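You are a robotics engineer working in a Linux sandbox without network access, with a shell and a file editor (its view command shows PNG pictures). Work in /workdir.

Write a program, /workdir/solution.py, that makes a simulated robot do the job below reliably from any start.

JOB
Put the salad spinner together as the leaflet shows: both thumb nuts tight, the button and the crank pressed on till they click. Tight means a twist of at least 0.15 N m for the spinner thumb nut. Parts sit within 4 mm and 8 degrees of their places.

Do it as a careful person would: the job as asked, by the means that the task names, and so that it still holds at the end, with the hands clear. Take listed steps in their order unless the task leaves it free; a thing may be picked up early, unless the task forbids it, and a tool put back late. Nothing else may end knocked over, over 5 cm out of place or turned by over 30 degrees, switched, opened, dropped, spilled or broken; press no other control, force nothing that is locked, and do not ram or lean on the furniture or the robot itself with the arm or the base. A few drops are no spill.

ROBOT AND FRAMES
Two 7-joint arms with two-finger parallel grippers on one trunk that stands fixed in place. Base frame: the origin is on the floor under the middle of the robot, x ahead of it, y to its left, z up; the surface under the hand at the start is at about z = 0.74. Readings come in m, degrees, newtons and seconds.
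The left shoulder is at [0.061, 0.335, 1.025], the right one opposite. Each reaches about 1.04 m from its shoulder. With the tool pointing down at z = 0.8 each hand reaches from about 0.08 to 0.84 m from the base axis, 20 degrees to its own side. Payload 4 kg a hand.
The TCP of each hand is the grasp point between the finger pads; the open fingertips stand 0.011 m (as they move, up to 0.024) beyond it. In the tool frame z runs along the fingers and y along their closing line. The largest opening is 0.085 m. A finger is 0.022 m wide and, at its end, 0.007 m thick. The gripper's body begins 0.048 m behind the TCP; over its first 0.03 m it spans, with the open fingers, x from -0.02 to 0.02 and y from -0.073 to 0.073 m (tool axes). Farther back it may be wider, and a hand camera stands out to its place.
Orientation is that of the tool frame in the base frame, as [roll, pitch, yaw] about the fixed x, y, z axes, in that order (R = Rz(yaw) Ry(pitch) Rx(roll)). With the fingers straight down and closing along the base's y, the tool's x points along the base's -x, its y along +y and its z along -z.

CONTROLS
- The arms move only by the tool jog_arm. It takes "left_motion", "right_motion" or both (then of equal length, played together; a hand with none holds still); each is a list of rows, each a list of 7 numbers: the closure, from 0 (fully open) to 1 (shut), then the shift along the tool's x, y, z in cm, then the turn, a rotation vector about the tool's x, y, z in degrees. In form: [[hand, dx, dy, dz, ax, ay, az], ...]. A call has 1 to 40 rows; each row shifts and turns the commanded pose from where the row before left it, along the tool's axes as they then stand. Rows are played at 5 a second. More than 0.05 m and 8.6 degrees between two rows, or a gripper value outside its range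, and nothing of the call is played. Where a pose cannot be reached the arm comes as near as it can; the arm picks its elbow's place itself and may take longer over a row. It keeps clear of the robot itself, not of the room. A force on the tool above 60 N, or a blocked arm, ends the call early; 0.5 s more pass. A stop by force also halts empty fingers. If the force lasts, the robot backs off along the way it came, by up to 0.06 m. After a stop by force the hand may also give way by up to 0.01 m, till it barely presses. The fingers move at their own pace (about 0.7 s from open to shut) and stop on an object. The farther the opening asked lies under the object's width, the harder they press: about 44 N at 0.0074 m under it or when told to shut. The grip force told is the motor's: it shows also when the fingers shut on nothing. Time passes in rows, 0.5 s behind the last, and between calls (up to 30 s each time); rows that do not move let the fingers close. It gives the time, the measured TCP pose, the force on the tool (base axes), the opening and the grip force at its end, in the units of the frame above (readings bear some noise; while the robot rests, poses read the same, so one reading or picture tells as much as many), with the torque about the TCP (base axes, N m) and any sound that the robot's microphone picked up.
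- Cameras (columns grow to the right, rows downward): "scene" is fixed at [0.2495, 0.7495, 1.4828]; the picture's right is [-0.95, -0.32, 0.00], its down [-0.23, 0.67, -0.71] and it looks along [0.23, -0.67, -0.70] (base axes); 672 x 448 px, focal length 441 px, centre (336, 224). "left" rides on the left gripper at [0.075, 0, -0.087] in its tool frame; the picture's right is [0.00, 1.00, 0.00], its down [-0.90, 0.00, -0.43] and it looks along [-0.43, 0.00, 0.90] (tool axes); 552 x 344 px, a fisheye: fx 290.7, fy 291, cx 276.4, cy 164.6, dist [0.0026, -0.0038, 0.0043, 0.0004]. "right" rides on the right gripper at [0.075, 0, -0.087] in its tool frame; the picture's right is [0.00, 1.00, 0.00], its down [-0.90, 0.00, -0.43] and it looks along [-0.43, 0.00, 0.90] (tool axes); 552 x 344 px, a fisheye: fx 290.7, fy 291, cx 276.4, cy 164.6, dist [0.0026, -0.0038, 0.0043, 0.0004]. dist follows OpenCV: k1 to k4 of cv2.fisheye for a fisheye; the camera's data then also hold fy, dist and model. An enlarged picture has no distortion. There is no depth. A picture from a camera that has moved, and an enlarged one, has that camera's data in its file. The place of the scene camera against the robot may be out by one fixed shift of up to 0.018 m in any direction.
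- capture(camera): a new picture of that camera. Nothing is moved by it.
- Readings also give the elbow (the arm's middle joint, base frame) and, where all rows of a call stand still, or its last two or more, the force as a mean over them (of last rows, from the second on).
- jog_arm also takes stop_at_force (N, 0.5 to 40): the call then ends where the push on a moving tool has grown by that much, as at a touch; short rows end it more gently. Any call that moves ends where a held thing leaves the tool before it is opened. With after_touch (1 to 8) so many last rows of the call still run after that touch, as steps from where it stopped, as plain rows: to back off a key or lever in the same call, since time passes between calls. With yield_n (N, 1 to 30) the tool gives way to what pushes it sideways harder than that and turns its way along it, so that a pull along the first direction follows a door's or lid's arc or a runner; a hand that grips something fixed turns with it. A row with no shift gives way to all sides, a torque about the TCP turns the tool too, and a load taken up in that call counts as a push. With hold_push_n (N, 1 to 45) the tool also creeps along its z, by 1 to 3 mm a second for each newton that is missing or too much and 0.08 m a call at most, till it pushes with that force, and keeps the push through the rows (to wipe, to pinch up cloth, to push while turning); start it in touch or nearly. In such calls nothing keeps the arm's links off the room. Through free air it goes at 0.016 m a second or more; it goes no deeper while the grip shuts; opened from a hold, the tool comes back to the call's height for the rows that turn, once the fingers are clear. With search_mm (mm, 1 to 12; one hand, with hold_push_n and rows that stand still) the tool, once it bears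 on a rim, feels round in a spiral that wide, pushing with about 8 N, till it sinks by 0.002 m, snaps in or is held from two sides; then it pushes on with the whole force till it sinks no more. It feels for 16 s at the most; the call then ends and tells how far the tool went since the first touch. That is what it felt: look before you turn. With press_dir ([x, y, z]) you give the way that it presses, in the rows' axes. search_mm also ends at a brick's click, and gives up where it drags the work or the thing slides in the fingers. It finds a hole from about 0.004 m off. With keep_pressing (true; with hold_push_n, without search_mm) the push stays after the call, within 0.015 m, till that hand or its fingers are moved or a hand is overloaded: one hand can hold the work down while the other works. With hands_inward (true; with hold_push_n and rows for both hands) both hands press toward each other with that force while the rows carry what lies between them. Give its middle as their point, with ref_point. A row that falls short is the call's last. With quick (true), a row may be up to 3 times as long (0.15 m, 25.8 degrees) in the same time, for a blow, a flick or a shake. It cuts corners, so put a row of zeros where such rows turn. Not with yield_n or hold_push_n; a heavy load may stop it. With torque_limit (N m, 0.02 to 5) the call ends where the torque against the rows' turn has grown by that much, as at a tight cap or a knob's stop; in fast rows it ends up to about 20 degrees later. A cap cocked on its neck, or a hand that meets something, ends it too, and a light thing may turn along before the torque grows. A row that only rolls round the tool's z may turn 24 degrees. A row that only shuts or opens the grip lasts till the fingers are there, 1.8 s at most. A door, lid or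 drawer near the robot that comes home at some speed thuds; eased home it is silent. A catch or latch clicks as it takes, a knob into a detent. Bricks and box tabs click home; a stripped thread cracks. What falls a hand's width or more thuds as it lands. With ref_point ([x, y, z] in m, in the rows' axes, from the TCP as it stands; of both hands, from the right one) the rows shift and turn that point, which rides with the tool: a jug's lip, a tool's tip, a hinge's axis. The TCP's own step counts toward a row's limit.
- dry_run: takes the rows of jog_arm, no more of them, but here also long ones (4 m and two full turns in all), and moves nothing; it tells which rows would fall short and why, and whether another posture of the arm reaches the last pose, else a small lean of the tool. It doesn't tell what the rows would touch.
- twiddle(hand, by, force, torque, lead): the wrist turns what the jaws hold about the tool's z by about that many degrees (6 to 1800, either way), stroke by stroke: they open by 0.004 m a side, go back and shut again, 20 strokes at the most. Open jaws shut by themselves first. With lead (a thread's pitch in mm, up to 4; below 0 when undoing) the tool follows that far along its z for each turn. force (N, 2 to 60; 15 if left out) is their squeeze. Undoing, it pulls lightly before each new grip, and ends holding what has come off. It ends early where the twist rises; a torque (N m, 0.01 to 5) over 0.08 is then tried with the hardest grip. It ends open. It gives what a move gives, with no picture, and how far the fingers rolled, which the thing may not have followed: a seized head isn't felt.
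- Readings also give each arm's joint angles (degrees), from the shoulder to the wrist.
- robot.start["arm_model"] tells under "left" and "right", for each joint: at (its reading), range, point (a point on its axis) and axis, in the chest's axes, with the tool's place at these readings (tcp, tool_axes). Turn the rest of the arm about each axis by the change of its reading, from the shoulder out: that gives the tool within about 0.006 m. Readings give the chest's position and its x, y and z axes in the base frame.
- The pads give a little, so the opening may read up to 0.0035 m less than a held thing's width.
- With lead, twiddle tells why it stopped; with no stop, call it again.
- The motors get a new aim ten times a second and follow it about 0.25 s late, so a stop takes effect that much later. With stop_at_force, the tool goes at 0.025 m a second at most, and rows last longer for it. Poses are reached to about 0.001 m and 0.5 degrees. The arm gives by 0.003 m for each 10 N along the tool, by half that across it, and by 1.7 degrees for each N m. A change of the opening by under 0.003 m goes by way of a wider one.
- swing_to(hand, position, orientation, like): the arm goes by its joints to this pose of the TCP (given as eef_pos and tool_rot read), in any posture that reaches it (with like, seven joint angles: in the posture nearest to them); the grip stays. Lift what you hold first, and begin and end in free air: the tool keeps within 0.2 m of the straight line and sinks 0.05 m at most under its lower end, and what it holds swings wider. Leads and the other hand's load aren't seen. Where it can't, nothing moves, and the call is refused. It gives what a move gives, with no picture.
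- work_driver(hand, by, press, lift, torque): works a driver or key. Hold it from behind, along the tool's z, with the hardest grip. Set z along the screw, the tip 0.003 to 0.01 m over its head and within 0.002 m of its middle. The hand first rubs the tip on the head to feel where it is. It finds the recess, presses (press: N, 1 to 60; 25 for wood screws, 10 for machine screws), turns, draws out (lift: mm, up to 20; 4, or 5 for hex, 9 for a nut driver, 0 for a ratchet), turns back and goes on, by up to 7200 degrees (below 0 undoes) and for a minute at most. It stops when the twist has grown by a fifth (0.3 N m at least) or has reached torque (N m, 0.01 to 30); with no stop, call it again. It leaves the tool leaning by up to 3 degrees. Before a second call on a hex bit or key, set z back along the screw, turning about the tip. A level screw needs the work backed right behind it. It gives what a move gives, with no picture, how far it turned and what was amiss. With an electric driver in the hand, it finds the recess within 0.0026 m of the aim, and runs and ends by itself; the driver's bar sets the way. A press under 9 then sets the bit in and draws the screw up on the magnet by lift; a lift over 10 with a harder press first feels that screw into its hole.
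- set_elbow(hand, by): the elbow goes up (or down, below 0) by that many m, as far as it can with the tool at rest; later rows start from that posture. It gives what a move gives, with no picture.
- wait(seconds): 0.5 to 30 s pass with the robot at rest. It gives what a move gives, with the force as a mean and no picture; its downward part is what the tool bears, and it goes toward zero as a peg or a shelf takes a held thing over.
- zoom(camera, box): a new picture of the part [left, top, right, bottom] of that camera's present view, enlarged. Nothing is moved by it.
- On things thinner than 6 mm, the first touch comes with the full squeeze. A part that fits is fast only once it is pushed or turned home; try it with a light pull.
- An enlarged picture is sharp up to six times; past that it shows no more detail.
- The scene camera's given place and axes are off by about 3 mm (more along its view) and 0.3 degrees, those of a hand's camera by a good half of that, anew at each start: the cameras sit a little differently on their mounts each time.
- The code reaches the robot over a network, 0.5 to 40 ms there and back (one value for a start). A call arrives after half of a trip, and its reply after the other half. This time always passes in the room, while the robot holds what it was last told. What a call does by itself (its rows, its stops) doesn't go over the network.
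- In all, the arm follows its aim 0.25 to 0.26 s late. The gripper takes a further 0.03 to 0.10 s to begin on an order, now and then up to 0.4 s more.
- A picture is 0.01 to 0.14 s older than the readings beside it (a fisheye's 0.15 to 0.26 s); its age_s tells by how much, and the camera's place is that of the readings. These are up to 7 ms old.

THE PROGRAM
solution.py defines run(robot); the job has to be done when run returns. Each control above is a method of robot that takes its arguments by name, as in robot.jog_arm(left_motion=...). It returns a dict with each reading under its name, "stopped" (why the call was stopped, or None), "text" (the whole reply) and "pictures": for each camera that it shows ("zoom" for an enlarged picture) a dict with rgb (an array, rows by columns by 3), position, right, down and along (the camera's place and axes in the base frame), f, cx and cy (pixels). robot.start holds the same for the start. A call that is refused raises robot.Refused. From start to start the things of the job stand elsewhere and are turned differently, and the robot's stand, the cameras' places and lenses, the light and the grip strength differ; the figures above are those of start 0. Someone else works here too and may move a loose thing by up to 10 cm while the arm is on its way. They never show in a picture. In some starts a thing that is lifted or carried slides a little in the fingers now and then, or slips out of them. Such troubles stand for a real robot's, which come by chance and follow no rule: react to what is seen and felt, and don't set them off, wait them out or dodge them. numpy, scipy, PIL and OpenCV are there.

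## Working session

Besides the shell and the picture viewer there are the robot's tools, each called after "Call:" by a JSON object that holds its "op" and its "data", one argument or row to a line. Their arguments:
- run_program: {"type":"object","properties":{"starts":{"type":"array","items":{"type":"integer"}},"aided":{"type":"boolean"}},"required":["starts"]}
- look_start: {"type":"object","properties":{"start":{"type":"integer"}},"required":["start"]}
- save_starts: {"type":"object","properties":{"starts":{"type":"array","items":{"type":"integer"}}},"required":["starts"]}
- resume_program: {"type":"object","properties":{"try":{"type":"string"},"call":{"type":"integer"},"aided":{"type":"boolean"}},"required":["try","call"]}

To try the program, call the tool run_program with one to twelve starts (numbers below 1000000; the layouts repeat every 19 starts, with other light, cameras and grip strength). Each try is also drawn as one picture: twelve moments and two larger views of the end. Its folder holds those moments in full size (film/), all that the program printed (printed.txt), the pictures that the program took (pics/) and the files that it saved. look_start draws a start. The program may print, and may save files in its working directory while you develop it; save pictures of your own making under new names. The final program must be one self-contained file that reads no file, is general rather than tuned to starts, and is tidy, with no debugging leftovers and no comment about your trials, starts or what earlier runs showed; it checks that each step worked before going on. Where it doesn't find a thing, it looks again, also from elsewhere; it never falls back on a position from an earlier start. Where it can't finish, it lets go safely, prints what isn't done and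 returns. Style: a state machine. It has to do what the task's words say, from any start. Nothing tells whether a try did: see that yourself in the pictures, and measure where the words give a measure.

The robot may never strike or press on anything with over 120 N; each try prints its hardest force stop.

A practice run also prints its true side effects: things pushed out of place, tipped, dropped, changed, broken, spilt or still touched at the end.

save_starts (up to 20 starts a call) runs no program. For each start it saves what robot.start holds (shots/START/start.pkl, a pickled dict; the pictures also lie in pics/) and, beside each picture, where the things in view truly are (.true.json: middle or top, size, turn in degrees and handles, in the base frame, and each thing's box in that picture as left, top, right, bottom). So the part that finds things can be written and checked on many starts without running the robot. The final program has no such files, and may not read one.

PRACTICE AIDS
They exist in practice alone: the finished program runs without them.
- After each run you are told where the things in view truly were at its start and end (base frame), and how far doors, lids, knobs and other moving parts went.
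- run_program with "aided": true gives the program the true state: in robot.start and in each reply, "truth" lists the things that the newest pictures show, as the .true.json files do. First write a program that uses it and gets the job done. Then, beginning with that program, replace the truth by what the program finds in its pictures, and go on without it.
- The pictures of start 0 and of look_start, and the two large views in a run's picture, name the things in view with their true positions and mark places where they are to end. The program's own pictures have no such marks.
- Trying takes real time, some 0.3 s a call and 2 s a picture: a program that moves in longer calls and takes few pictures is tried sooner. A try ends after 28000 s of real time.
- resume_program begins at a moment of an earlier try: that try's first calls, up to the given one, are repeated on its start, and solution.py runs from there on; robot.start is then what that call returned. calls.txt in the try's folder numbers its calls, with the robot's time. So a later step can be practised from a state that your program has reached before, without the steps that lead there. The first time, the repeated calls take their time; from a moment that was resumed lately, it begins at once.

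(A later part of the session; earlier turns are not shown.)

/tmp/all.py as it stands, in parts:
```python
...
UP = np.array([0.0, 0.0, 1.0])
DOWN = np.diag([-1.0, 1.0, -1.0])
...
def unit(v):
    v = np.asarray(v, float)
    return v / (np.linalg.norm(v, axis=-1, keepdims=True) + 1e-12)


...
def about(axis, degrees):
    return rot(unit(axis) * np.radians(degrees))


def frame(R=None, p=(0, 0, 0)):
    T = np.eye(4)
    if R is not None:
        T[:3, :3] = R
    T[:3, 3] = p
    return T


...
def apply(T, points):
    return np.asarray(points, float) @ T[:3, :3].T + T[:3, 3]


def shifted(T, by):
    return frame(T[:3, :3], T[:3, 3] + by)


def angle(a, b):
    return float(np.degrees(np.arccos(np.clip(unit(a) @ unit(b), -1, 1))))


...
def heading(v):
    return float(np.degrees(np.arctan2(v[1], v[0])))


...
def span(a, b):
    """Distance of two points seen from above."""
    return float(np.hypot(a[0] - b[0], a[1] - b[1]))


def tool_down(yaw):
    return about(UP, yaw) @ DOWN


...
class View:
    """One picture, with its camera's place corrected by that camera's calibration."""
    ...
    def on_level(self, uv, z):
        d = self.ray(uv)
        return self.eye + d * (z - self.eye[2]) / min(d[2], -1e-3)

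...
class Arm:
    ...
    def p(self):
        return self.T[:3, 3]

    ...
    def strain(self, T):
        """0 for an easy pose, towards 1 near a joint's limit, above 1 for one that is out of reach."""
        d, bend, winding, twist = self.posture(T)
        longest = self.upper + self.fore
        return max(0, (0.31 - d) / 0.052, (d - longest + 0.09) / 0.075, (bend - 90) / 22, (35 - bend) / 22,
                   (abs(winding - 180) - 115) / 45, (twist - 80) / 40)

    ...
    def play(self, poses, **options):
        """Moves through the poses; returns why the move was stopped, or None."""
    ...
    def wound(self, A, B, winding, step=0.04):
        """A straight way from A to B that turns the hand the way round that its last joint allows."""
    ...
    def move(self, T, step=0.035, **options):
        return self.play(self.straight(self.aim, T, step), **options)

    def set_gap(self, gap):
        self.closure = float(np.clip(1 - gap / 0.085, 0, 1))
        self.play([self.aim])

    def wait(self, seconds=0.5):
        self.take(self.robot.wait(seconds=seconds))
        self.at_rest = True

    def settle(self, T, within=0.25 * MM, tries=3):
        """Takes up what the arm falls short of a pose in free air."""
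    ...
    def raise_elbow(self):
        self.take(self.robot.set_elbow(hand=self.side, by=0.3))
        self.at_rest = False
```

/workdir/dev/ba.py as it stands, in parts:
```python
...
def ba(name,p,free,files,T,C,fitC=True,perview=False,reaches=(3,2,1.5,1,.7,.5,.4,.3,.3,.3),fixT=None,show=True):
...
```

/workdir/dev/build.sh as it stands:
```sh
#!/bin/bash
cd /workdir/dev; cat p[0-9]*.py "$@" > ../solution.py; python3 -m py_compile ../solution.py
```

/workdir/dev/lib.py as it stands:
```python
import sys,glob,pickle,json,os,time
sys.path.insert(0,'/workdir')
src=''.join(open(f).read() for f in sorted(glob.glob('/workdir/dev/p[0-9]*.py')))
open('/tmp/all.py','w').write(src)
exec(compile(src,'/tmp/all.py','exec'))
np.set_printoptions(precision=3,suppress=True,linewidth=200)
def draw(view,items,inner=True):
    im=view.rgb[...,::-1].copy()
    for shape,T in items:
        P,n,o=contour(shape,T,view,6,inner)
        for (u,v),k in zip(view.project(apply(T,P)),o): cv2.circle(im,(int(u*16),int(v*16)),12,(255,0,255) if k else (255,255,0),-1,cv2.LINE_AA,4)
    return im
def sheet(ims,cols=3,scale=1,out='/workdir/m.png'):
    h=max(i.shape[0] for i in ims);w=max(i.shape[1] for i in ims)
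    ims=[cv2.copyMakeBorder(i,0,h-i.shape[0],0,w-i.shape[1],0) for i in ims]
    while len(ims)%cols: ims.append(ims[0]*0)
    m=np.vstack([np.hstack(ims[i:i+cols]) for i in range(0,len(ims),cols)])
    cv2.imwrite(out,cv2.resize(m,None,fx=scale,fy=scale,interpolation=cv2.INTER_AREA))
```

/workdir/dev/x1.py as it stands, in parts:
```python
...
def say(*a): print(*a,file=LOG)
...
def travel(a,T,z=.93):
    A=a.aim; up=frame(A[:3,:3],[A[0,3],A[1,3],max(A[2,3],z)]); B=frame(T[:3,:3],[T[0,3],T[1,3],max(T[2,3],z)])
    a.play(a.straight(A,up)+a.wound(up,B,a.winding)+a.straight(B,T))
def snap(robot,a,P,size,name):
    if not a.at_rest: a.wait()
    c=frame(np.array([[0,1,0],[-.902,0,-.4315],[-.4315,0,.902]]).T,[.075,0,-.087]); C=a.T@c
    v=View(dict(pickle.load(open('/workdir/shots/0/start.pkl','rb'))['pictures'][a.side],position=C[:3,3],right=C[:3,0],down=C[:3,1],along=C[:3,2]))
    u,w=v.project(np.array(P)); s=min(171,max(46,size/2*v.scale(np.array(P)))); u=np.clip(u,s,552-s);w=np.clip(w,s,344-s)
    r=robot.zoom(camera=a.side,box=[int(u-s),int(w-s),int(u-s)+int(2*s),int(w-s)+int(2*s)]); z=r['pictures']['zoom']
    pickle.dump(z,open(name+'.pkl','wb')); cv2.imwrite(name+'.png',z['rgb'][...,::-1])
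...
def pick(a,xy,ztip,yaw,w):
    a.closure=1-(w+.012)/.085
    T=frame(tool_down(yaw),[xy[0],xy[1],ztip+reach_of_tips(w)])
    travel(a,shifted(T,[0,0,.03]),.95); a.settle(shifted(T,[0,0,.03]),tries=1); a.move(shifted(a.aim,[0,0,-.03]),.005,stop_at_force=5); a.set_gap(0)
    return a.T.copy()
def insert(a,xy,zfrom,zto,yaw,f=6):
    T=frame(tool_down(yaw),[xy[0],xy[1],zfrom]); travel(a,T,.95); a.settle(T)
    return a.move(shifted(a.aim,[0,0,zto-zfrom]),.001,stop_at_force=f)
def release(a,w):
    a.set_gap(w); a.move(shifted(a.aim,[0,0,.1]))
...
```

View /workdir/m.png

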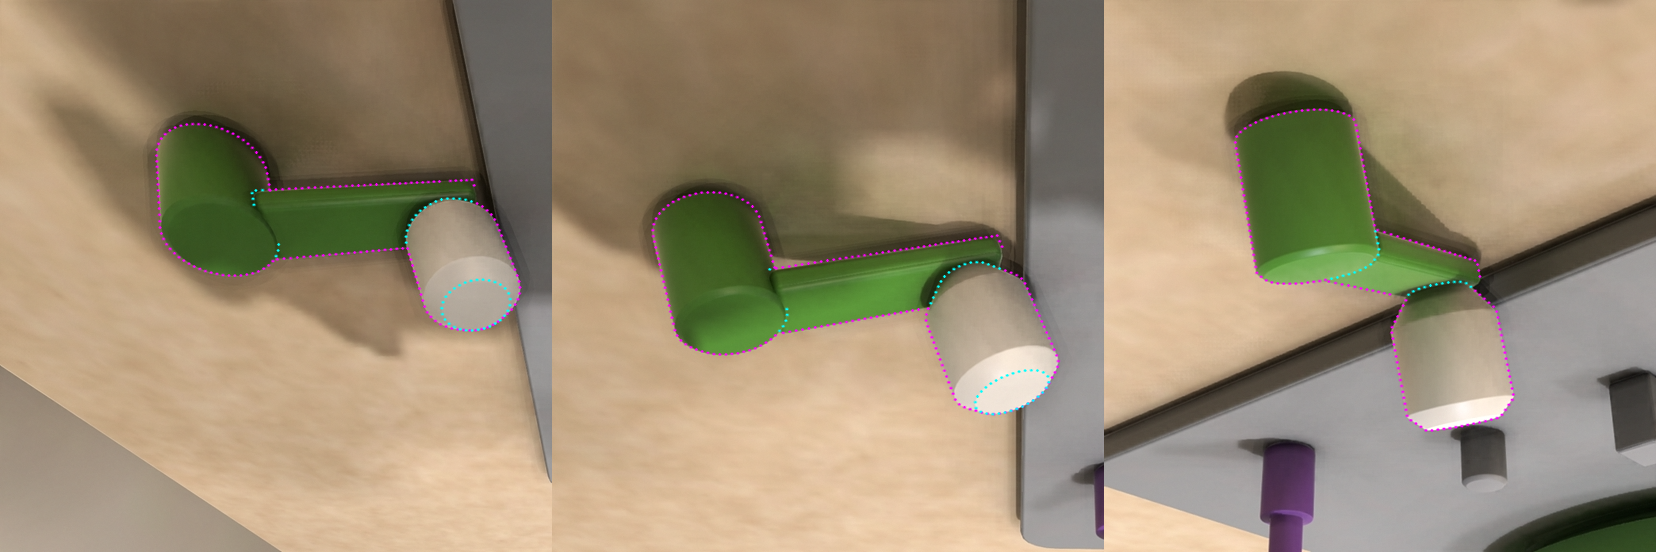

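```bash
cd /workdir/dev; tail -1 ../runs/011_start0/calls.txt; cat > x6.py <<'E'
import sys,os,time; sys.path.insert(0,'/workdir/dev')
import ba
COV=dict(x0=-67,x1=79,w=26,h=23,a=3.65,s1=-56,s2x=13,s2y=17,b=4.85,kx=-24,c=6,q2=54)
def run(robot):
    os.system('(top -b -n1 | head -15) > top.txt')
    L,R=Arm(robot,'left',log),Arm(robot,'right',log); L.closure=1
    def tr(*ns):
        r=robot.capture(camera='scene')
        say('   T',[(t['name'][-5:],t['centre'],t['yaw'],t['tilt'],t['foot_top_z'][0]) for t in r['truth'] if any(n in t['name'] for n in ns) and t['centre'][2]>.77]); return {t['name']:t for t in r['truth']}
    for lim in (.15,.25,.4):
        L.play([L.aim]*3,hold_push_n=25)
        L.play([L.aim@frame(about(UP,3*k)) for k in range(1,21)],hold_push_n=25,torque_limit=lim); L.wait()
        t=tr('nut','lid','bowl','cover')
        L.move(L.aim@frame(about(UP,-2)))
    release(L,.034); t=tr('nut','lid','bowl','cover')['spinner lid']
    def cover(a,C,tag):
        lid=frame(about(UP,t['yaw']),[*t['centre'][:2],.833]); fs=[]
        for k,yaw in enumerate((90,150) if a is L else (180,-120)):
            travel(a,frame(tool_down(yaw),[*t['centre'][:2],.94])); snap(robot,a,apply(lid,[.006,0,.033]),.16,f'{tag}{k}'); fs.append(f'{tag}{k}.pkl')
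        T=ba.ba('cover',dict(COV),[],fs,shifted(lid,[0,0,.011]),pickle.load(open('/workdir/dev/'+C,'rb')),False,False,show=False)[0]; say(T[:3,3]*1e3,heading(T[:3,0])); return T
    def press(a,h,z0):
        for f in (6,12,20,30,40):
            a.move(shifted(a.aim,[0,0,-.016]),.001,stop_at_force=f); say('foot',f,a.p[2]-h)
    T=cover(L,'Cl.pk','covL')
    say('BUTTON'); G=pick(L,[.4955,.2924],.748+.005,90,.016); h=G[2,3]-.748
    L.move(shifted(L.aim,[0,0,.05])); snap(robot,L,L.p-[0,0,.022],.05,'hand_button')
    P=apply(T,[-.024,0,0]); X=frame(tool_down(0+75+90),[*P[:2],.883+h]); travel(L,X,.95); L.settle(X,tries=2); press(L,h,0)
    release(L,.024); snap(robot,L,P+[0,0,.03],.1,'on_button'); t=tr('button','plunger','lid')['spinner lid']
    travel(L,frame(tool_down(90),[.42,.36,1.02]))
    T=cover(R,'Cr.pk','covR')
    say('CRANK'); K=frame(about(UP,79.1)@about([0,1,0],21.2),[.488,-.5522,.7439]); G=K@frame(DOWN,[0,0,.006+.024]); R.closure=1-.031/.085
    travel(R,G@frame(None,[0,0,-.04]),.95); R.settle(R.aim,tries=1); R.move(R.aim@frame(None,[0,0,.04]),.005,stop_at_force=5); R.set_gap(0)
    R.move(shifted(R.aim,[0,0,.05])); snap(robot,R,apply(R.T,[0,0,.022]),.1,'hand_crank')
    P=apply(T,[.054,0,0]); X=frame(tool_down(heading(-T[:3,1])),[*P[:2],.887+.03]); travel(R,X,.95); R.settle(X,tries=2); press(R,.03,0)
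    release(R,.03); snap(robot,R,P+[0,0,.03],.15,'on_crank'); tr('crank','lid')
E
./build.sh x1.py x6.py
```

```text
252 388.6 s capture
```

Call:
{"op": "resume_program", "data": {
  "try": "011_start0",
  "call": 252,
  "aided": true
}}

```text
start 0: the program ran to its end; ended at 507 s after 77 calls; force stops 0; side effects: none; picture: runs/012_start0/film.png
truly, at the start (base frame, m): spinner bowl middle [0.384, -0.075, 0.79], turned 1.0 degrees; pivot bush middle [0.398, 0.403, 0.748], turned 71.0 degrees; spinner basket middle [0.615, 0.295, 0.787], turned 162.0 degrees; drive disc middle [0.377, 0.146, 0.769], turned 10.0 degrees; spinner lid middle [0.531, -0.295, 0.771], turned -90.0 degrees; red pinion middle [0.304, -0.538, 0.748], turned 22.0 degrees; blue idler gear middle [0.387, -0.219, 0.756], turned 62.0 degrees; orange crank gear middle [0.365, -0.492, 0.768], turned -144.0 degrees; brake plunger middle [0.573, -0.469, 0.766], turned -123.0 degrees; gear cover middle [0.405, -0.321, 0.759], turned -90.0 degrees; spinner thumb nut middle [0.366, 0.451, 0.747], turned 90.0 degrees; spinner thumb nut middle [0.43, 0.308, 0.755], turned -13.0 degrees; brake button middle [0.496, 0.292, 0.755], turned -62.0 degrees; spinner crank middle [0.493, -0.524, 0.757], turned 169.0 degrees; grey salad spinner board middle [0.471, -0.345, 0.752], turned -90.0 degrees; white salad spinner board middle [0.471, 0.205, 0.744], turned -90.0 degrees
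truly, at the end (base frame, m): spinner bowl middle [0.363, -0.07, 0.79], turned -20.0 degrees; spinner basket middle [0.363, -0.069, 0.786], turned 140.0 degrees; drive disc middle [0.363, -0.069, 0.84], turned -13.0 degrees; spinner lid middle [0.363, -0.069, 0.856], turned -121.0 degrees; blue idler gear middle [0.352, -0.088, 0.851], turned -172.0 degrees; orange crank gear middle [0.336, -0.116, 0.863], turned 159.0 degrees; brake plunger middle [0.375, -0.049, 0.861], turned -95.0 degrees; gear cover middle [0.359, -0.075, 0.855], turned -120.0 degrees; spinner thumb nut middle [0.366, 0.451, 0.747], turned 90.0 degrees; spinner thumb nut middle [0.392, -0.021, 0.874], turned -73.0 degrees; brake button middle [0.375, -0.049, 0.878], turned 10.0 degrees; spinner crank middle [0.317, -0.105, 0.892], turned -119.0 degrees; white salad spinner board middle [0.471, 0.205, 0.744], turned -90.0 degrees; grey salad spinner board middle [0.471, -0.345, 0.752], turned -90.0 degrees
cover T [358.601 -73.015 843.519] tilt 0.43 yaw -122.02 C [-0.175  1.642 -0.038] [-0.103 -0.022 -0.092]
{'x0': -67.0, 'x1': 79.0, 'w': 26.0, 'h': 23.0, 'a': 3.65, 's1': -56.0, 's2x': 13.0, 's2y': 17.0, 'b': 4.85, 'kx': -24.0, 'c': 6.0, 'q2': 54.0}
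med [0.035, 0.072]
cover T [363.284 -69.02  844.626] tilt 0.60 yaw -120.31 C [-0.955 -1.266  1.37 ] [ 0.069 -0.11  -0.016]
{'x0': -67.0, 'x1': 79.0, 'w': 26.0, 'h': 23.0, 'a': 3.65, 's1': -56.0, 's2x': 13.0, 's2y': 17.0, 'b': 4.85, 'kx': -24.0, 'c': 6.0, 'q2': 54.0}
med [0.053, 0.083]
```

```bash
cd /workdir; cat runs/012_start0/top.txt | tail -10; sed 's/el \[[^]]*\] //; s/the commanded pose now lies on the row.s line, as far along as the tool got//; s/the force on the tool changed by as much as was asked/FORCE/' runs/012_start0/log.txt | grep -E "^ *[A-Z\[f]|stop|click|sound|Mz -?0\.[1-9]|push" | cut -c1-290
```

```text
  PID USER      PR  NI    VIRT    RES    SHR S  %CPU  %MEM     TIME+ COMMAND
 2044 agent     20   0    8484   5596   3336 R   4.6   0.1   0:00.03 top
    1 root      10 -10   68168  13764   9904 S   0.0   0.3   0:33.46 process_a+
    2 root      20   0       0      0      0 S   0.0   0.0   0:00.00 kthreadd
    3 root      20   0       0      0      0 S   0.0   0.0   0:00.00 pool_work+
    4 root       0 -20       0      0      0 I   0.0   0.0   0:00.00 kworker/R+
    5 root       0 -20       0      0      0 I   0.0   0.0   0:00.00 kworker/R+
    6 root       0 -20       0      0      0 I   0.0   0.0   0:00.00 kworker/R+
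    7 root       0 -20       0      0      0 I   0.0   0.0   0:00.00 kworker/R+
  391.2 l [385.4 -19.6 893. ] yaw-176.7 [-0.259 -0.716] F [-0.2  0.7  0.4] Mz -0.01 gap24.7 43.6 w215 stopped in row 3 (left hand): the torque grew by the amount asked; the commanded pose is now the measured one
   T [(' bowl', [0.372, -0.074, 0.79], 4.0, 0, 0.74), ('r lid', [0.372, -0.074, 0.856], -104.0, 0, 0.833), ('cover', [0.369, -0.081, 0.855], -104.0, 0, 0.844), ('b nut', [0.385, -0.02, 0.874], -49.0, 0, 0.867)]
  395.1 l [388.2 -20.7 892.6] yaw-175.9 [-0.427 -1.033] F [-1.4  0.4  0.4] Mz -0.05 gap24.7 44.0 w216 stopped in row 2 (left hand): the torque grew by the amount asked; the commanded pose is now the measured one
   T [(' bowl', [0.377, -0.076, 0.79], 4.0, 0, 0.74), ('r lid', [0.377, -0.076, 0.856], -102.0, 0, 0.833), ('cover', [0.375, -0.083, 0.855], -102.0, 0, 0.844), ('b nut', [0.388, -0.021, 0.874], -49.0, 0, 0.867)]
  403.1 l [392.6 -22.5 891.2] yaw150.2 [-1.291 -1.45 ] F [-0.9  0.1  0.5] Mz -0.02 gap25.1 43.6 w187 stopped in row 13 (left hand): the torque grew by the amount asked; the commanded pose is now the measured one
   T [(' bowl', [0.36, -0.068, 0.79], -21.0, 0, 0.74), ('r lid', [0.361, -0.069, 0.856], -125.0, 0, 0.833), ('cover', [0.356, -0.074, 0.855], -125.0, 0, 0.844), ('b nut', [0.393, -0.023, 0.874], -78.0, 0, 0.867)]
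   T [(' bowl', [0.361, -0.073, 0.79], -21.0, 0, 0.74), ('r lid', [0.36, -0.073, 0.856], -122.0, 0, 0.833), ('cover', [0.356, -0.078, 0.855], -122.0, 0, 0.844), ('b nut', [0.39, -0.025, 0.874], -75.0, 0, 0.867)]
[358.601 -73.015 843.519] -122.02455057006445
BUTTON
  436.4 l [372.3 -53.1 901.3] yaw164.6 [ 0.236 -0.272] F [ 0.3 -0.1  1.1] Mz 0.01 gap16.5 43.8 w198 stopped in row 17 (left hand): FORCE; 
foot 6 0.8723
  439.1 l [372.7 -53.1 900. ] yaw164.6 [ 0.263 -0.176] F [0.2 0.9 0.8] Mz 0.0 gap16.5 43.7 w198 heard: snap stopped in row 11 (left hand): FORCE; 
foot 12 0.871
  442.5 l [373.  -53.1 899.9] yaw164.6 [-0.08  -0.289] F [0.3 1.1 2.6] Mz 0.01 gap16.5 44.0 w198 stopped in row 15 (left hand): FORCE; 
foot 20 0.8709
foot 30 0.8705999999999999
foot 40 0.8674
   T [('r lid', [0.363, -0.069, 0.856], -121.0, 0, 0.833), ('unger', [0.375, -0.049, 0.861], -95.0, 0, 0.843), ('utton', [0.375, -0.049, 0.878], 10.0, 0, 0.871)]
[363.284 -69.02  844.626] -120.30826654487842
CRANK
foot 6 0.8723
  493.0 r [ 336.7 -116.5  898.6] yaw149.7 [ 0.036 -0.137] F [1.1 0.4 1. ] Mz -0.01 gap19.1 43.8 w124 heard: snap stopped in row 11 (right hand): FORCE; 
foot 12 0.8685999999999999
  495.8 r [ 336.7 -116.8  898.3] yaw149.7 [ 0.396 -0.115] F [-0.4 -0.2  1.7] Mz -0.01 gap19.1 43.9 w124 stopped in row 11 (right hand): FORCE; 
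foot 20 0.8683
  499.6 r [ 337.1 -116.8  898.3] yaw149.8 [-0.101 -0.173] F [-1.1  0.   1.2] Mz 0.01 gap19.1 43.5 w123 stopped in row 16 (right hand): FORCE; 
foot 30 0.8683
foot 40 0.8669
   T [('r lid', [0.363, -0.069, 0.856], -121.0, 0, 0.833), (' gear', [0.336, -0.116, 0.863], 159.0, 0, 0.843), ('crank', [0.317, -0.105, 0.892], -119.0, 0, 0.869)]
```

```bash
cd /workdir; grep -o "yaw[-0-9.]* .* w[0-9]* el \[[^]]*\]" runs/011_start0/log.txt | sed 's/\[.*gap/gap/' | sed -n '3,12p'; python3 - <<'E'
import json,glob,pickle,numpy as np
np.set_printoptions(precision=2,suppress=True,linewidth=200)
for s in range(19):
    d={}
    for f in glob.glob(f'shots/{s}/pics/*.true.json'):
        for t in json.load(open(f))['things']: d[t['name']]=t
    st=pickle.load(open(f'shots/{s}/start.pkl','rb'))
    P=np.array([t['centre'] for n,t in d.items() if 'board' not in n and 'leaflet' not in n])
    print(s,np.array(st['left_eef_pos']),np.array(st['right_eef_pos']),np.array(st['right_elbow']),np.array(st['left_tool_rot'])[2],'grey',np.array(d['grey salad spinner board']['centre'][:2]),'bowl',np.array(d['spinner bowl']['centre'][:2]),'ymin %.2f'%P[:,1].min(),len(P))
E
```

```text
yaw90.1 gap30.8 0.0 w144 el [ 23  20 138]
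yaw-93.5 gap30.8 0.0 w267 el [  7  -1 127]
yaw-93.4 gap24.8 43.3 w267 el [  7  -1 127]
yaw2.3 gap24.8 43.6 w95 el [ 40  29 127]
yaw2.3 gap30.8 0.1 w95 el [ 40  29 127]
yaw-93.3 gap30.8 0.1 w268 el [  7  -1 127]
yaw-93.3 gap25.1 43.4 w267 el [  7  -1 127]
yaw2.2 gap25.1 43.5 w95 el [ 40  29 126]
yaw2.2 gap31.2 0.0 w95 el [ 40  29 126]
yaw-93.5 gap31.2 0.1 w268 el [  7  -1 127]
0 [0.45 0.1  1.06] [ 0.49 -0.23  1.06] [ 0.25 -0.43  1.39] 180.0 grey [ 0.47 -0.34] bowl [ 0.38 -0.07] ymin -0.54 13
1 [0.44 0.13 1.05] [ 0.49 -0.24  1.05] [ 0.24 -0.42  1.39] 180.0 grey [ 0.57 -0.34] bowl [ 0.59 -0.07] ymin -0.61 13
2 [0.52 0.34 1.02] [ 0.45 -0.08  1.12] [ 0.21 -0.27  1.41] -179.9 grey [ 0.47 -0.14] bowl [0.5  0.13] ymin -0.34 13
3 [0.49 0.24 1.07] [ 0.45 -0.08  1.09] [ 0.21 -0.28  1.42] -180.0 grey [ 0.47 -0.24] bowl [0.54 0.03] ymin -0.43 13
4 [0.41 0.2  1.08] [ 0.5  -0.21  1.01] [ 0.26 -0.41  1.39] 180.0 grey [ 0.47 -0.24] bowl [0.41 0.01] ymin -0.45 13
5 [0.44 0.13 1.04] [ 0.44 -0.32  1.05] [ 0.21 -0.53  1.36] -180.0 grey [ 0.47 -0.29] bowl [ 0.51 -0.02] ymin -0.47 13
6 [0.5  0.2  1.05] [ 0.47 -0.28  1.04] [ 0.23 -0.48  1.38] 180.0 grey [ 0.47 -0.29] bowl [ 0.51 -0.03] ymin -0.51 13
7 [0.46 0.06 1.12] [ 0.44 -0.32  1.12] [ 0.17 -0.48  1.4 ] -180.0 grey [ 0.42 -0.4 ] bowl [ 0.42 -0.13] ymin -0.63 13
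8 [0.43 0.15 1.1 ] [ 0.42 -0.18  1.12] [ 0.17 -0.36  1.43] -180.0 grey [ 0.52 -0.4 ] bowl [ 0.52 -0.12] ymin -0.63 13
9 [0.44 0.14 1.08] [ 0.45 -0.3   1.09] [ 0.2  -0.49  1.39] -179.9 grey [ 0.42 -0.29] bowl [ 0.46 -0.02] ymin -0.56 13
10 [0.43 0.15 1.07] [ 0.43 -0.15  1.11] [ 0.18 -0.34  1.43] -180.0 grey [ 0.47 -0.29] bowl [ 0.5  -0.03] ymin -0.55 13
11 [0.43 0.17 1.07] [ 0.47 -0.27  1.04] [ 0.23 -0.47  1.38] -180.0 grey [ 0.42 -0.29] bowl [ 0.41 -0.03] ymin -0.46 13
12 [0.45 0.3  1.05] [ 0.43 -0.15  1.05] [ 0.19 -0.35  1.42] -180.0 grey [ 0.42 -0.3 ] bowl [ 0.43 -0.03] ymin -0.44 13
13 [0.54 0.07 1.07] [ 0.47 -0.28  1.02] [ 0.23 -0.48  1.38] -180.0 grey [ 0.52 -0.34] bowl [ 0.48 -0.08] ymin -0.53 13
14 [0.45 0.1  1.08] [ 0.4  -0.22  1.09] [ 0.2  -0.46  1.4 ] 180.0 grey [ 0.42 -0.29] bowl [ 0.47 -0.01] ymin -0.51 13
15 [0.4  0.23 1.11] [ 0.43 -0.16  1.09] [ 0.18 -0.35  1.43] -179.9 grey [ 0.47 -0.24] bowl [0.53 0.04] ymin -0.44 13
16 [0.37 0.04 1.04] [ 0.47 -0.38  1.06] [ 0.2  -0.21  1.4 ] 180.0 grey [ 0.42 -0.34] bowl [ 0.49 -0.07] ymin -0.57 13
17 [0.45 0.3  1.05] [ 0.51 -0.19  1.02] [ 0.26 -0.38  1.39] -180.0 grey [ 0.41 -0.24] bowl [0.47 0.04] ymin -0.41 13
18 [0.49 0.24 1.04] [ 0.52 -0.17  1.02] [ 0.28 -0.36  1.38] 180.0 grey [ 0.42 -0.24] bowl [0.44 0.02] ymin -0.40 13
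```

```bash
cd /workdir/dev; cp p2_shapes.py old_shapes.py; cat > x7.py <<'E'
CAM=frame(np.array([[0,1,0],[-.902,0,-.4315],[-.4315,0,.902]]).T,[.075,0,-.087])
def run(robot):
    import time
    t0=time.time()
    L,R=Arm(robot,'left',log),Arm(robot,'right',log); data=dict(survey=[],looks=[],truth={},start={k:v for k,v in robot.start.items() if k!='pictures'})
    def keep(r):
        for t in r.get('truth',[]):
            l=data['truth'].setdefault(t['name'],[])
            if not any(span(t['centre'],o['centre'])<.004 for o in l): l.append(t)
    keep(robot.start)
    def go(a,T): a.play(a.wound(a.aim,T,a.winding,.048)); a.wait()
    def pose(x,y,lean,z=1.06): return frame(about([0,1,0],-lean)@tool_down(180),[x,y,z])
    park={L:pose(.33,.40,0),R:pose(.33,-.34,0)}
    go(L,park[L]); L.raise_elbow(); go(R,park[R]); R.raise_elbow()
    for a,ys in((L,(.38,.13)),(R,(-.34,-.1))):
        for x,lean,k in((.36,0,0),(.5,0,0),(.62,15,0),(.62,15,1),(.5,0,1),(.36,0,1)):
            go(a,pose(x,ys[k],lean)); r=robot.capture(camera=a.side); keep(r); data['survey'].append((a.side,a.T,a.gap,r['pictures'][a.side]))
        go(a,park[a])
    things=[t for n,l in data['truth'].items() for t in l if 'board' not in n and 'leaflet' not in n]
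    by=data['truth']['spinner bowl'][0]['centre'][1]; ymin=min(t['centre'][1] for t in things)
    for a in (L,R):
        pic=robot.start['pictures'][a.side]
        mine=sorted([t for t in things if (t['centre'][1]>=by)==(a is L)],key=lambda t:t['centre'][0])
        for t in mine:
            P=np.array(t['centre']); C=[]
            for lean in (0,18):
                X=pose(0,0,lean,1.04); c=X@CAM; v=View(dict(pic,position=c[:3,3],right=c[:3,0],down=c[:3,1],along=c[:3,2]))
                half=np.clip(max(t['size'])*.62*v.f[0]/(c[2,3]-P[2]),46,171)
                for u in (126,201,276,351,426):
                    for w in (60,120,175):
                        if w<half or w+half>250 and w>120: continue
                        T=shifted(X,P-v.on_level((u,w),P[2])); d=unit((T@CAM)[:3,3]-P)
                        C.append((a.strain(T)*30+max(0,max(ymin+.02,-.6)-T[1,3])*900+max(0,a.sign*(by-T[1,3])-.06)*400+abs(angle(d,UP)-20)*.3+lean*.1,T,d,u,w))
            _,A,B=min(((p[0]+q[0]+abs(angle(p[2],q[2])-33)+np.linalg.norm(p[1][:3,3]-a.p)*15,p,q) for p in C for q in C),key=lambda e:e[0])
            got=[]
            for _,T,d,u,w in (A,B):
                go(a,T); s=int(half); r=robot.zoom(camera=a.side,box=[u-s,w-s,u+s,w+s]); keep(r); got.append((a.side,a.T,a.gap,r['pictures']['zoom']))
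            data['looks'].append((t,got))
        go(a,park[a])
    pickle.dump(data,open('data.pkl','wb')); say('REAL',t0,time.time())
E
./build.sh x1.py x7.py; df -h /workdir | tail -1
```

```text
/dev/vda        252G  1.7G   80G   3% /
```

Call:
{"op": "run_program", "data": {
  "starts": [2,3,5,6,7,11,13,16],
  "aided": true
}}

```text
start 2: the program ran to its end; ended at 137 s after 134 calls; force stops 0; side effects: none; picture: runs/013_start2/film.png
truly, at the start (base frame, m): spinner bowl middle [0.503, 0.13, 0.79], turned -81.0 degrees; pivot bush middle [0.28, 0.482, 0.748], turned 17.0 degrees; spinner basket middle [0.584, 0.495, 0.787], turned 74.0 degrees; drive disc middle [0.395, 0.339, 0.769], turned -90.0 degrees; spinner lid middle [0.531, -0.095, 0.771], turned -90.0 degrees; red pinion middle [0.317, 0.052, 0.748], turned -107.0 degrees; blue idler gear middle [0.523, -0.34, 0.748], turned -175.0 degrees; orange crank gear middle [0.289, -0.041, 0.76], turned -75.0 degrees; brake plunger middle [0.493, -0.222, 0.766], turned -178.0 degrees; gear cover middle [0.405, -0.121, 0.759], turned -90.0 degrees; spinner thumb nut middle [0.356, 0.176, 0.747], turned -129.0 degrees; spinner thumb nut middle [0.435, 0.512, 0.755], turned 151.0 degrees; brake button middle [0.528, 0.345, 0.755], turned 47.0 degrees; spinner crank middle [0.38, -0.287, 0.765], turned 78.0 degrees; white salad spinner board middle [0.471, 0.405, 0.744], turned -90.0 degrees; grey salad spinner board middle [0.471, -0.145, 0.752], turned -90.0 degrees
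truly, at the end (base frame, m): spinner bowl middle [0.503, 0.13, 0.79], turned -81.0 degrees; pivot bush middle [0.28, 0.482, 0.748], turned 17.0 degrees; spinner basket middle [0.584, 0.495, 0.787], turned 74.0 degrees; drive disc middle [0.395, 0.339, 0.769], turned -90.0 degrees; spinner lid middle [0.531, -0.095, 0.771], turned -90.0 degrees; red pinion middle [0.317, 0.052, 0.748], turned -107.0 degrees; blue idler gear middle [0.523, -0.34, 0.748], turned -175.0 degrees; orange crank gear middle [0.289, -0.041, 0.76], turned -75.0 degrees; brake plunger middle [0.493, -0.222, 0.766], turned -178.0 degrees; gear cover middle [0.405, -0.121, 0.759], turned -90.0 degrees; spinner thumb nut middle [0.356, 0.176, 0.747], turned -129.0 degrees; spinner thumb nut middle [0.435, 0.512, 0.755], turned 151.0 degrees; brake button middle [0.528, 0.345, 0.755], turned 47.0 degrees; spinner crank middle [0.38, -0.287, 0.765], turned 78.0 degrees; white salad spinner board middle [0.471, 0.405, 0.744], turned -90.0 degrees; grey salad spinner board middle [0.471, -0.145, 0.752], turned -90.0 degrees

start 3: the program ran to its end; ended at 135 s after 134 calls; force stops 0; side effects: none; picture: runs/013_start3/film.png
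truly, at the start (base frame, m): spinner bowl middle [0.544, 0.027, 0.79], turned 175.0 degrees; pivot bush middle [0.3, 0.462, 0.748], turned 54.0 degrees; spinner basket middle [0.609, 0.449, 0.787], turned -123.0 degrees; drive disc middle [0.395, 0.239, 0.769], turned -90.0 degrees; spinner lid middle [0.531, -0.195, 0.771], turned -90.0 degrees; red pinion middle [0.301, -0.331, 0.752], turned -100.0 degrees; blue idler gear middle [0.323, -0.047, 0.748], turned 137.0 degrees; orange crank gear middle [0.537, -0.432, 0.76], turned 179.0 degrees; brake plunger middle [0.338, -0.404, 0.758], turned 105.0 degrees; gear cover middle [0.405, -0.221, 0.759], turned -90.0 degrees; spinner thumb nut middle [0.52, 0.196, 0.755], turned 73.0 degrees; spinner thumb nut middle [0.282, 0.18, 0.747], turned -153.0 degrees; brake button middle [0.349, 0.348, 0.755], turned -106.0 degrees; spinner crank middle [0.534, -0.387, 0.758], turned 146.0 degrees; white salad spinner board middle [0.471, 0.305, 0.744], turned -90.0 degrees; grey salad spinner board middle [0.471, -0.245, 0.752], turned -90.0 degrees
truly, at the end (base frame, m): spinner bowl middle [0.544, 0.027, 0.79], turned 175.0 degrees; pivot bush middle [0.3, 0.462, 0.748], turned 54.0 degrees; spinner basket middle [0.609, 0.449, 0.787], turned -123.0 degrees; drive disc middle [0.395, 0.239, 0.769], turned -90.0 degrees; spinner lid middle [0.531, -0.195, 0.771], turned -90.0 degrees; red pinion middle [0.301, -0.331, 0.752], turned -100.0 degrees; blue idler gear middle [0.323, -0.047, 0.748], turned 137.0 degrees; orange crank gear middle [0.537, -0.432, 0.76], turned 179.0 degrees; brake plunger middle [0.338, -0.404, 0.758], turned 105.0 degrees; gear cover middle [0.405, -0.221, 0.759], turned -90.0 degrees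; spinner thumb nut middle [0.52, 0.196, 0.755], turned 73.0 degrees; spinner thumb nut middle [0.282, 0.18, 0.747], turned -153.0 degrees; brake button middle [0.349, 0.348, 0.755], turned -106.0 degrees; spinner crank middle [0.534, -0.387, 0.758], turned 146.0 degrees; white salad spinner board middle [0.471, 0.305, 0.744], turned -90.0 degrees; grey salad spinner board middle [0.471, -0.245, 0.752], turned -90.0 degrees

start 5: the program ran to its end; ended at 137 s after 134 calls; force stops 0; side effects: none; picture: runs/013_start5/film.png
truly, at the start (base frame, m): spinner bowl middle [0.507, -0.018, 0.79], turned -80.0 degrees; pivot bush middle [0.622, 0.211, 0.756], turned 178.0 degrees; spinner basket middle [0.459, 0.389, 0.787], turned -47.0 degrees; drive disc middle [0.395, 0.189, 0.769], turned -90.0 degrees; spinner lid middle [0.473, -0.26, 0.771], turned -79.0 degrees; red pinion middle [0.317, -0.217, 0.756], turned 170.0 degrees; blue idler gear middle [0.471, -0.444, 0.756], turned -64.0 degrees; orange crank gear middle [0.363, -0.062, 0.76], turned 33.0 degrees; brake plunger middle [0.294, -0.289, 0.758], turned 66.0 degrees; gear cover middle [0.36, -0.474, 0.756], turned 143.0 degrees; spinner thumb nut middle [0.583, 0.111, 0.755], turned 171.0 degrees; spinner thumb nut middle [0.35, 0.02, 0.747], turned 133.0 degrees; brake button middle [0.326, 0.362, 0.755], turned 23.0 degrees; spinner crank middle [0.55, -0.469, 0.75], turned -144.0 degrees; grey salad spinner board middle [0.471, -0.295, 0.752], turned -90.0 degrees; white salad spinner board middle [0.471, 0.255, 0.744], turned -90.0 degrees
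truly, at the end (base frame, m): spinner bowl middle [0.507, -0.018, 0.79], turned -80.0 degrees; pivot bush middle [0.622, 0.211, 0.756], turned 178.0 degrees; spinner basket middle [0.459, 0.389, 0.787], turned -47.0 degrees; drive disc middle [0.395, 0.189, 0.769], turned -90.0 degrees; spinner lid middle [0.473, -0.26, 0.771], turned -79.0 degrees; red pinion middle [0.317, -0.217, 0.756], turned 170.0 degrees; blue idler gear middle [0.471, -0.444, 0.756], turned -64.0 degrees; orange crank gear middle [0.363, -0.062, 0.76], turned 33.0 degrees; brake plunger middle [0.294, -0.289, 0.758], turned 66.0 degrees; gear cover middle [0.36, -0.474, 0.756], turned 143.0 degrees; spinner thumb nut middle [0.583, 0.111, 0.755], turned 171.0 degrees; spinner thumb nut middle [0.35, 0.02, 0.747], turned 133.0 degrees; brake button middle [0.326, 0.362, 0.755], turned 23.0 degrees; spinner crank middle [0.55, -0.469, 0.75], turned -144.0 degrees; grey salad spinner board middle [0.471, -0.295, 0.752], turned -90.0 degrees; white salad spinner board middle [0.471, 0.255, 0.744], turned -90.0 degrees

start 6: the program ran to its end; ended at 139 s after 134 calls; force stops 0; side effects: none; picture: runs/013_start6/film.png
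truly, at the start (base frame, m): spinner bowl middle [0.513, -0.028, 0.79], turned -84.0 degrees; pivot bush middle [0.58, 0.089, 0.748], turned -1.0 degrees; spinner basket middle [0.401, 0.443, 0.784], turned 117.0 degrees; drive disc middle [0.349, 0.204, 0.769], turned -176.0 degrees; spinner lid middle [0.531, -0.245, 0.771], turned -90.0 degrees; red pinion middle [0.324, -0.07, 0.748], turned -49.0 degrees; blue idler gear middle [0.418, -0.452, 0.754], turned 30.0 degrees; orange crank gear middle [0.292, -0.25, 0.764], turned 70.0 degrees; brake plunger middle [0.387, -0.149, 0.766], turned 52.0 degrees; gear cover middle [0.405, -0.271, 0.759], turned -90.0 degrees; spinner thumb nut middle [0.341, 0.01, 0.747], turned -137.0 degrees; spinner thumb nut middle [0.619, 0.099, 0.752], turned -16.0 degrees; brake button middle [0.547, 0.291, 0.755], turned -120.0 degrees; spinner crank middle [0.496, -0.507, 0.757], turned 149.0 degrees; grey salad spinner board middle [0.471, -0.295, 0.752], turned -90.0 degrees; white salad spinner board middle [0.471, 0.255, 0.744], turned -90.0 degrees
truly, at the end (base frame, m): spinner bowl middle [0.513, -0.028, 0.79], turned -84.0 degrees; pivot bush middle [0.58, 0.089, 0.748], turned -1.0 degrees; spinner basket middle [0.401, 0.443, 0.784], turned 117.0 degrees; drive disc middle [0.349, 0.204, 0.769], turned -176.0 degrees; spinner lid middle [0.531, -0.245, 0.771], turned -90.0 degrees; red pinion middle [0.324, -0.07, 0.748], turned -49.0 degrees; blue idler gear middle [0.418, -0.452, 0.754], turned 30.0 degrees; orange crank gear middle [0.292, -0.25, 0.764], turned 70.0 degrees; brake plunger middle [0.387, -0.149, 0.766], turned 52.0 degrees; gear cover middle [0.405, -0.271, 0.759], turned -90.0 degrees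; spinner thumb nut middle [0.341, 0.01, 0.747], turned -137.0 degrees; spinner thumb nut middle [0.619, 0.099, 0.752], turned -16.0 degrees; brake button middle [0.547, 0.291, 0.755], turned -120.0 degrees; spinner crank middle [0.496, -0.507, 0.757], turned 149.0 degrees; grey salad spinner board middle [0.471, -0.295, 0.752], turned -90.0 degrees; white salad spinner board middle [0.471, 0.255, 0.744], turned -90.0 degrees

start 7: the program ran to its end; ended at 135 s after 134 calls; force stops 0; side effects: none; picture: runs/013_start7/film.png
truly, at the start (base frame, m): spinner bowl middle [0.425, -0.131, 0.79], turned -94.0 degrees; pivot bush middle [0.292, -0.031, 0.748], turned 161.0 degrees; spinner basket middle [0.486, 0.296, 0.787], turned -25.0 degrees; drive disc middle [0.345, 0.089, 0.769], turned -90.0 degrees; spinner lid middle [0.481, -0.345, 0.771], turned -90.0 degrees; red pinion middle [0.558, -0.151, 0.748], turned -117.0 degrees; blue idler gear middle [0.359, -0.264, 0.756], turned 130.0 degrees; orange crank gear middle [0.371, -0.486, 0.768], turned 44.0 degrees; brake plunger middle [0.233, -0.248, 0.746], turned 90.0 degrees; gear cover middle [0.355, -0.371, 0.759], turned -90.0 degrees; spinner thumb nut middle [0.266, 0.253, 0.755], turned -108.0 degrees; spinner thumb nut middle [0.477, 0.148, 0.755], turned 7.0 degrees; brake button middle [0.269, 0.2, 0.755], turned -41.0 degrees; spinner crank middle [0.518, -0.629, 0.757], turned 120.0 degrees; grey salad spinner board middle [0.421, -0.395, 0.752], turned -90.0 degrees; white salad spinner board middle [0.421, 0.155, 0.744], turned -90.0 degrees
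truly, at the end (base frame, m): spinner bowl middle [0.425, -0.131, 0.79], turned -94.0 degrees; pivot bush middle [0.292, -0.031, 0.748], turned 161.0 degrees; spinner basket middle [0.486, 0.296, 0.787], turned -25.0 degrees; drive disc middle [0.345, 0.089, 0.769], turned -90.0 degrees; spinner lid middle [0.481, -0.345, 0.771], turned -90.0 degrees; red pinion middle [0.558, -0.151, 0.748], turned -117.0 degrees; blue idler gear middle [0.359, -0.264, 0.756], turned 130.0 degrees; orange crank gear middle [0.371, -0.486, 0.768], turned 44.0 degrees; brake plunger middle [0.233, -0.248, 0.746], turned 90.0 degrees; gear cover middle [0.355, -0.371, 0.759], turned -90.0 degrees; spinner thumb nut middle [0.266, 0.253, 0.755], turned -108.0 degrees; spinner thumb nut middle [0.477, 0.148, 0.755], turned 7.0 degrees; brake button middle [0.269, 0.2, 0.755], turned -41.0 degrees; spinner crank middle [0.518, -0.629, 0.757], turned 120.0 degrees; grey salad spinner board middle [0.421, -0.395, 0.752], turned -90.0 degrees; white salad spinner board middle [0.421, 0.155, 0.744], turned -90.0 degrees

start 11: the program ran to its end; ended at 139 s after 134 calls; force stops 0; side effects: none; picture: runs/013_start11/film.png
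truly, at the start (base frame, m): spinner bowl middle [0.415, -0.033, 0.79], turned -173.0 degrees; pivot bush middle [0.447, 0.317, 0.756], turned 62.0 degrees; spinner basket middle [0.575, 0.313, 0.787], turned -3.0 degrees; drive disc middle [0.37, 0.189, 0.769], turned 177.0 degrees; spinner lid middle [0.481, -0.245, 0.771], turned -90.0 degrees; red pinion middle [0.274, -0.083, 0.748], turned 90.0 degrees; blue idler gear middle [0.546, -0.376, 0.756], turned 133.0 degrees; orange crank gear middle [0.266, -0.455, 0.766], turned -15.0 degrees; brake plunger middle [0.457, -0.39, 0.766], turned -109.0 degrees; gear cover middle [0.301, -0.34, 0.759], turned 25.0 degrees; spinner thumb nut middle [0.32, 0.515, 0.747], turned 88.0 degrees; spinner thumb nut middle [0.428, 0.523, 0.747], turned 159.0 degrees; brake button middle [0.278, 0.302, 0.755], turned 144.0 degrees; spinner crank middle [0.356, -0.45, 0.754], turned 99.0 degrees; grey salad spinner board middle [0.421, -0.295, 0.752], turned -90.0 degrees; white salad spinner board middle [0.421, 0.255, 0.744], turned -90.0 degrees
truly, at the end (base frame, m): spinner bowl middle [0.415, -0.033, 0.79], turned -173.0 degrees; pivot bush middle [0.447, 0.317, 0.756], turned 62.0 degrees; spinner basket middle [0.575, 0.313, 0.787], turned -3.0 degrees; drive disc middle [0.37, 0.189, 0.769], turned 177.0 degrees; spinner lid middle [0.481, -0.245, 0.771], turned -90.0 degrees; red pinion middle [0.274, -0.083, 0.748], turned 90.0 degrees; blue idler gear middle [0.546, -0.376, 0.756], turned 133.0 degrees; orange crank gear middle [0.266, -0.455, 0.766], turned -15.0 degrees; brake plunger middle [0.457, -0.39, 0.766], turned -109.0 degrees; gear cover middle [0.301, -0.34, 0.759], turned 25.0 degrees;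 spinner thumb nut middle [0.32, 0.515, 0.747], turned 88.0 degrees; spinner thumb nut middle [0.428, 0.523, 0.747], turned 159.0 degrees; brake button middle [0.278, 0.302, 0.755], turned 144.0 degrees; spinner crank middle [0.356, -0.45, 0.754], turned 99.0 degrees; grey salad spinner board middle [0.421, -0.295, 0.752], turned -90.0 degrees; white salad spinner board middle [0.421, 0.255, 0.744], turned -90.0 degrees

start 13: the program ran to its end; ended at 134 s after 134 calls; force stops 0; side effects: none; picture: runs/013_start13/film.png
truly, at the start (base frame, m): spinner bowl middle [0.48, -0.077, 0.79], turned -4.0 degrees; pivot bush middle [0.642, 0.169, 0.756], turned -29.0 degrees; spinner basket middle [0.616, 0.336, 0.787], turned -50.0 degrees; drive disc middle [0.445, 0.139, 0.769], turned -90.0 degrees; spinner lid middle [0.581, -0.295, 0.771], turned -90.0 degrees; red pinion middle [0.511, -0.478, 0.756], turned -112.0 degrees; blue idler gear middle [0.338, -0.449, 0.748], turned -144.0 degrees; orange crank gear middle [0.652, -0.423, 0.768], turned -150.0 degrees; brake plunger middle [0.368, -0.526, 0.746], turned 3.0 degrees; gear cover middle [0.455, -0.321, 0.759], turned -90.0 degrees; spinner thumb nut middle [0.383, 0.271, 0.755], turned -41.0 degrees; spinner thumb nut middle [0.638, 0.082, 0.755], turned -63.0 degrees; brake button middle [0.431, 0.346, 0.755], turned 18.0 degrees; spinner crank middle [0.575, -0.523, 0.75], turned 171.0 degrees; grey salad spinner board middle [0.521, -0.345, 0.752], turned -90.0 degrees; white salad spinner board middle [0.521, 0.205, 0.744], turned -90.0 degrees
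truly, at the end (base frame, m): spinner bowl middle [0.48, -0.077, 0.79], turned -4.0 degrees; pivot bush middle [0.642, 0.169, 0.756], turned -29.0 degrees; spinner basket middle [0.616, 0.336, 0.787], turned -50.0 degrees; drive disc middle [0.445, 0.139, 0.769], turned -90.0 degrees; spinner lid middle [0.581, -0.295, 0.771], turned -90.0 degrees; red pinion middle [0.511, -0.478, 0.756], turned -112.0 degrees; blue idler gear middle [0.338, -0.449, 0.748], turned -144.0 degrees; orange crank gear middle [0.652, -0.423, 0.768], turned -150.0 degrees; brake plunger middle [0.368, -0.526, 0.746], turned 3.0 degrees; gear cover middle [0.455, -0.321, 0.759], turned -90.0 degrees; spinner thumb nut middle [0.383, 0.271, 0.755], turned -41.0 degrees; spinner thumb nut middle [0.638, 0.082, 0.755], turned -63.0 degrees; brake button middle [0.431, 0.346, 0.755], turned 18.0 degrees; spinner crank middle [0.575, -0.523, 0.75], turned 171.0 degrees; grey salad spinner board middle [0.521, -0.345, 0.752], turned -90.0 degrees; white salad spinner board middle [0.521, 0.205, 0.744], turned -90.0 degrees

start 16: the program ran to its end; ended at 140 s after 134 calls; force stops 0; side effects: none; picture: runs/013_start16/film.png
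truly, at the start (base frame, m): spinner bowl middle [0.486, -0.067, 0.79], turned 82.0 degrees; pivot bush middle [0.601, 0.222, 0.748], turned 92.0 degrees; spinner basket middle [0.476, 0.39, 0.785], turned -72.0 degrees; drive disc middle [0.357, 0.181, 0.769], turned -85.0 degrees; spinner lid middle [0.491, -0.326, 0.771], turned 179.0 degrees; red pinion middle [0.341, -0.186, 0.752], turned -179.0 degrees; blue idler gear middle [0.254, -0.308, 0.754], turned 151.0 degrees; orange crank gear middle [0.259, -0.149, 0.76], turned 67.0 degrees; brake plunger middle [0.305, -0.57, 0.758], turned 33.0 degrees; gear cover middle [0.355, -0.321, 0.759], turned -90.0 degrees; spinner thumb nut middle [0.54, 0.24, 0.755], turned 159.0 degrees; spinner thumb nut middle [0.544, 0.174, 0.755], turned 30.0 degrees; brake button middle [0.269, 0.005, 0.747], turned -72.0 degrees; spinner crank middle [0.345, -0.551, 0.75], turned 56.0 degrees; grey salad spinner board middle [0.421, -0.345, 0.752], turned -90.0 degrees; white salad spinner board middle [0.417, 0.214, 0.744], turned -91.0 degrees
truly, at the end (base frame, m): spinner bowl middle [0.486, -0.067, 0.79], turned 82.0 degrees; pivot bush middle [0.601, 0.222, 0.748], turned 92.0 degrees; spinner basket middle [0.476, 0.39, 0.785], turned -72.0 degrees; drive disc middle [0.357, 0.181, 0.769], turned -85.0 degrees; spinner lid middle [0.491, -0.326, 0.771], turned 179.0 degrees; red pinion middle [0.341, -0.186, 0.752], turned -179.0 degrees; blue idler gear middle [0.254, -0.308, 0.754], turned 151.0 degrees; orange crank gear middle [0.259, -0.149, 0.76], turned 67.0 degrees; brake plunger middle [0.305, -0.57, 0.758], turned 33.0 degrees; gear cover middle [0.355, -0.321, 0.759], turned -90.0 degrees; spinner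 thumb nut middle [0.54, 0.24, 0.755], turned 159.0 degrees; spinner thumb nut middle [0.544, 0.174, 0.755], turned 30.0 degrees; brake button middle [0.269, 0.005, 0.747], turned -72.0 degrees; spinner crank middle [0.345, -0.551, 0.75], turned 56.0 degrees; grey salad spinner board middle [0.421, -0.345, 0.752], turned -90.0 degrees; white salad spinner board middle [0.417, 0.214, 0.744], turned -91.0 degrees
```

```bash
cd /workdir; grep REAL runs/013*/log.txt | awk '{printf "%s %d %d\n",$1,$2%100000,$3-$2}'; grep -c stopped runs/013*/log.txt
```

```text
runs/013_start11/log.txt:REAL 81614 296
runs/013_start13/log.txt:REAL 81611 286
runs/013_start16/log.txt:REAL 81569 304
runs/013_start2/log.txt:REAL 81569 293
runs/013_start3/log.txt:REAL 81614 288
runs/013_start5/log.txt:REAL 81569 299
runs/013_start6/log.txt:REAL 81569 301
runs/013_start7/log.txt:REAL 81612 280
runs/013_start11/log.txt:0
runs/013_start13/log.txt:0
runs/013_start16/log.txt:0
runs/013_start2/log.txt:0
runs/013_start3/log.txt:0
runs/013_start5/log.txt:0
runs/013_start6/log.txt:0
runs/013_start7/log.txt:0
```

```bash
cd /workdir/dev; cat >> lib.py <<'E'
def load(s): return pickle.load(open(glob.glob(f'/workdir/runs/*_start{s}/data.pkl')[0],'rb'))
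SS=[2,3,5,6,7,11,13,16]
E
python3 - <<'E'
from lib import *
ims=[]
for s,ks in ((6,(0,1,2,3)),(13,(6,7,8,9)),(16,(3,4,9,11))):
    d=load(s); ims+=[d['survey'][k][3]['rgb'][::-1,::-1,::-1] for k in ks] if False else [d['survey'][k][3]['rgb'][...,::-1] for k in ks]
sheet(ims,4,.75)
E
```

```text
(no output)
```

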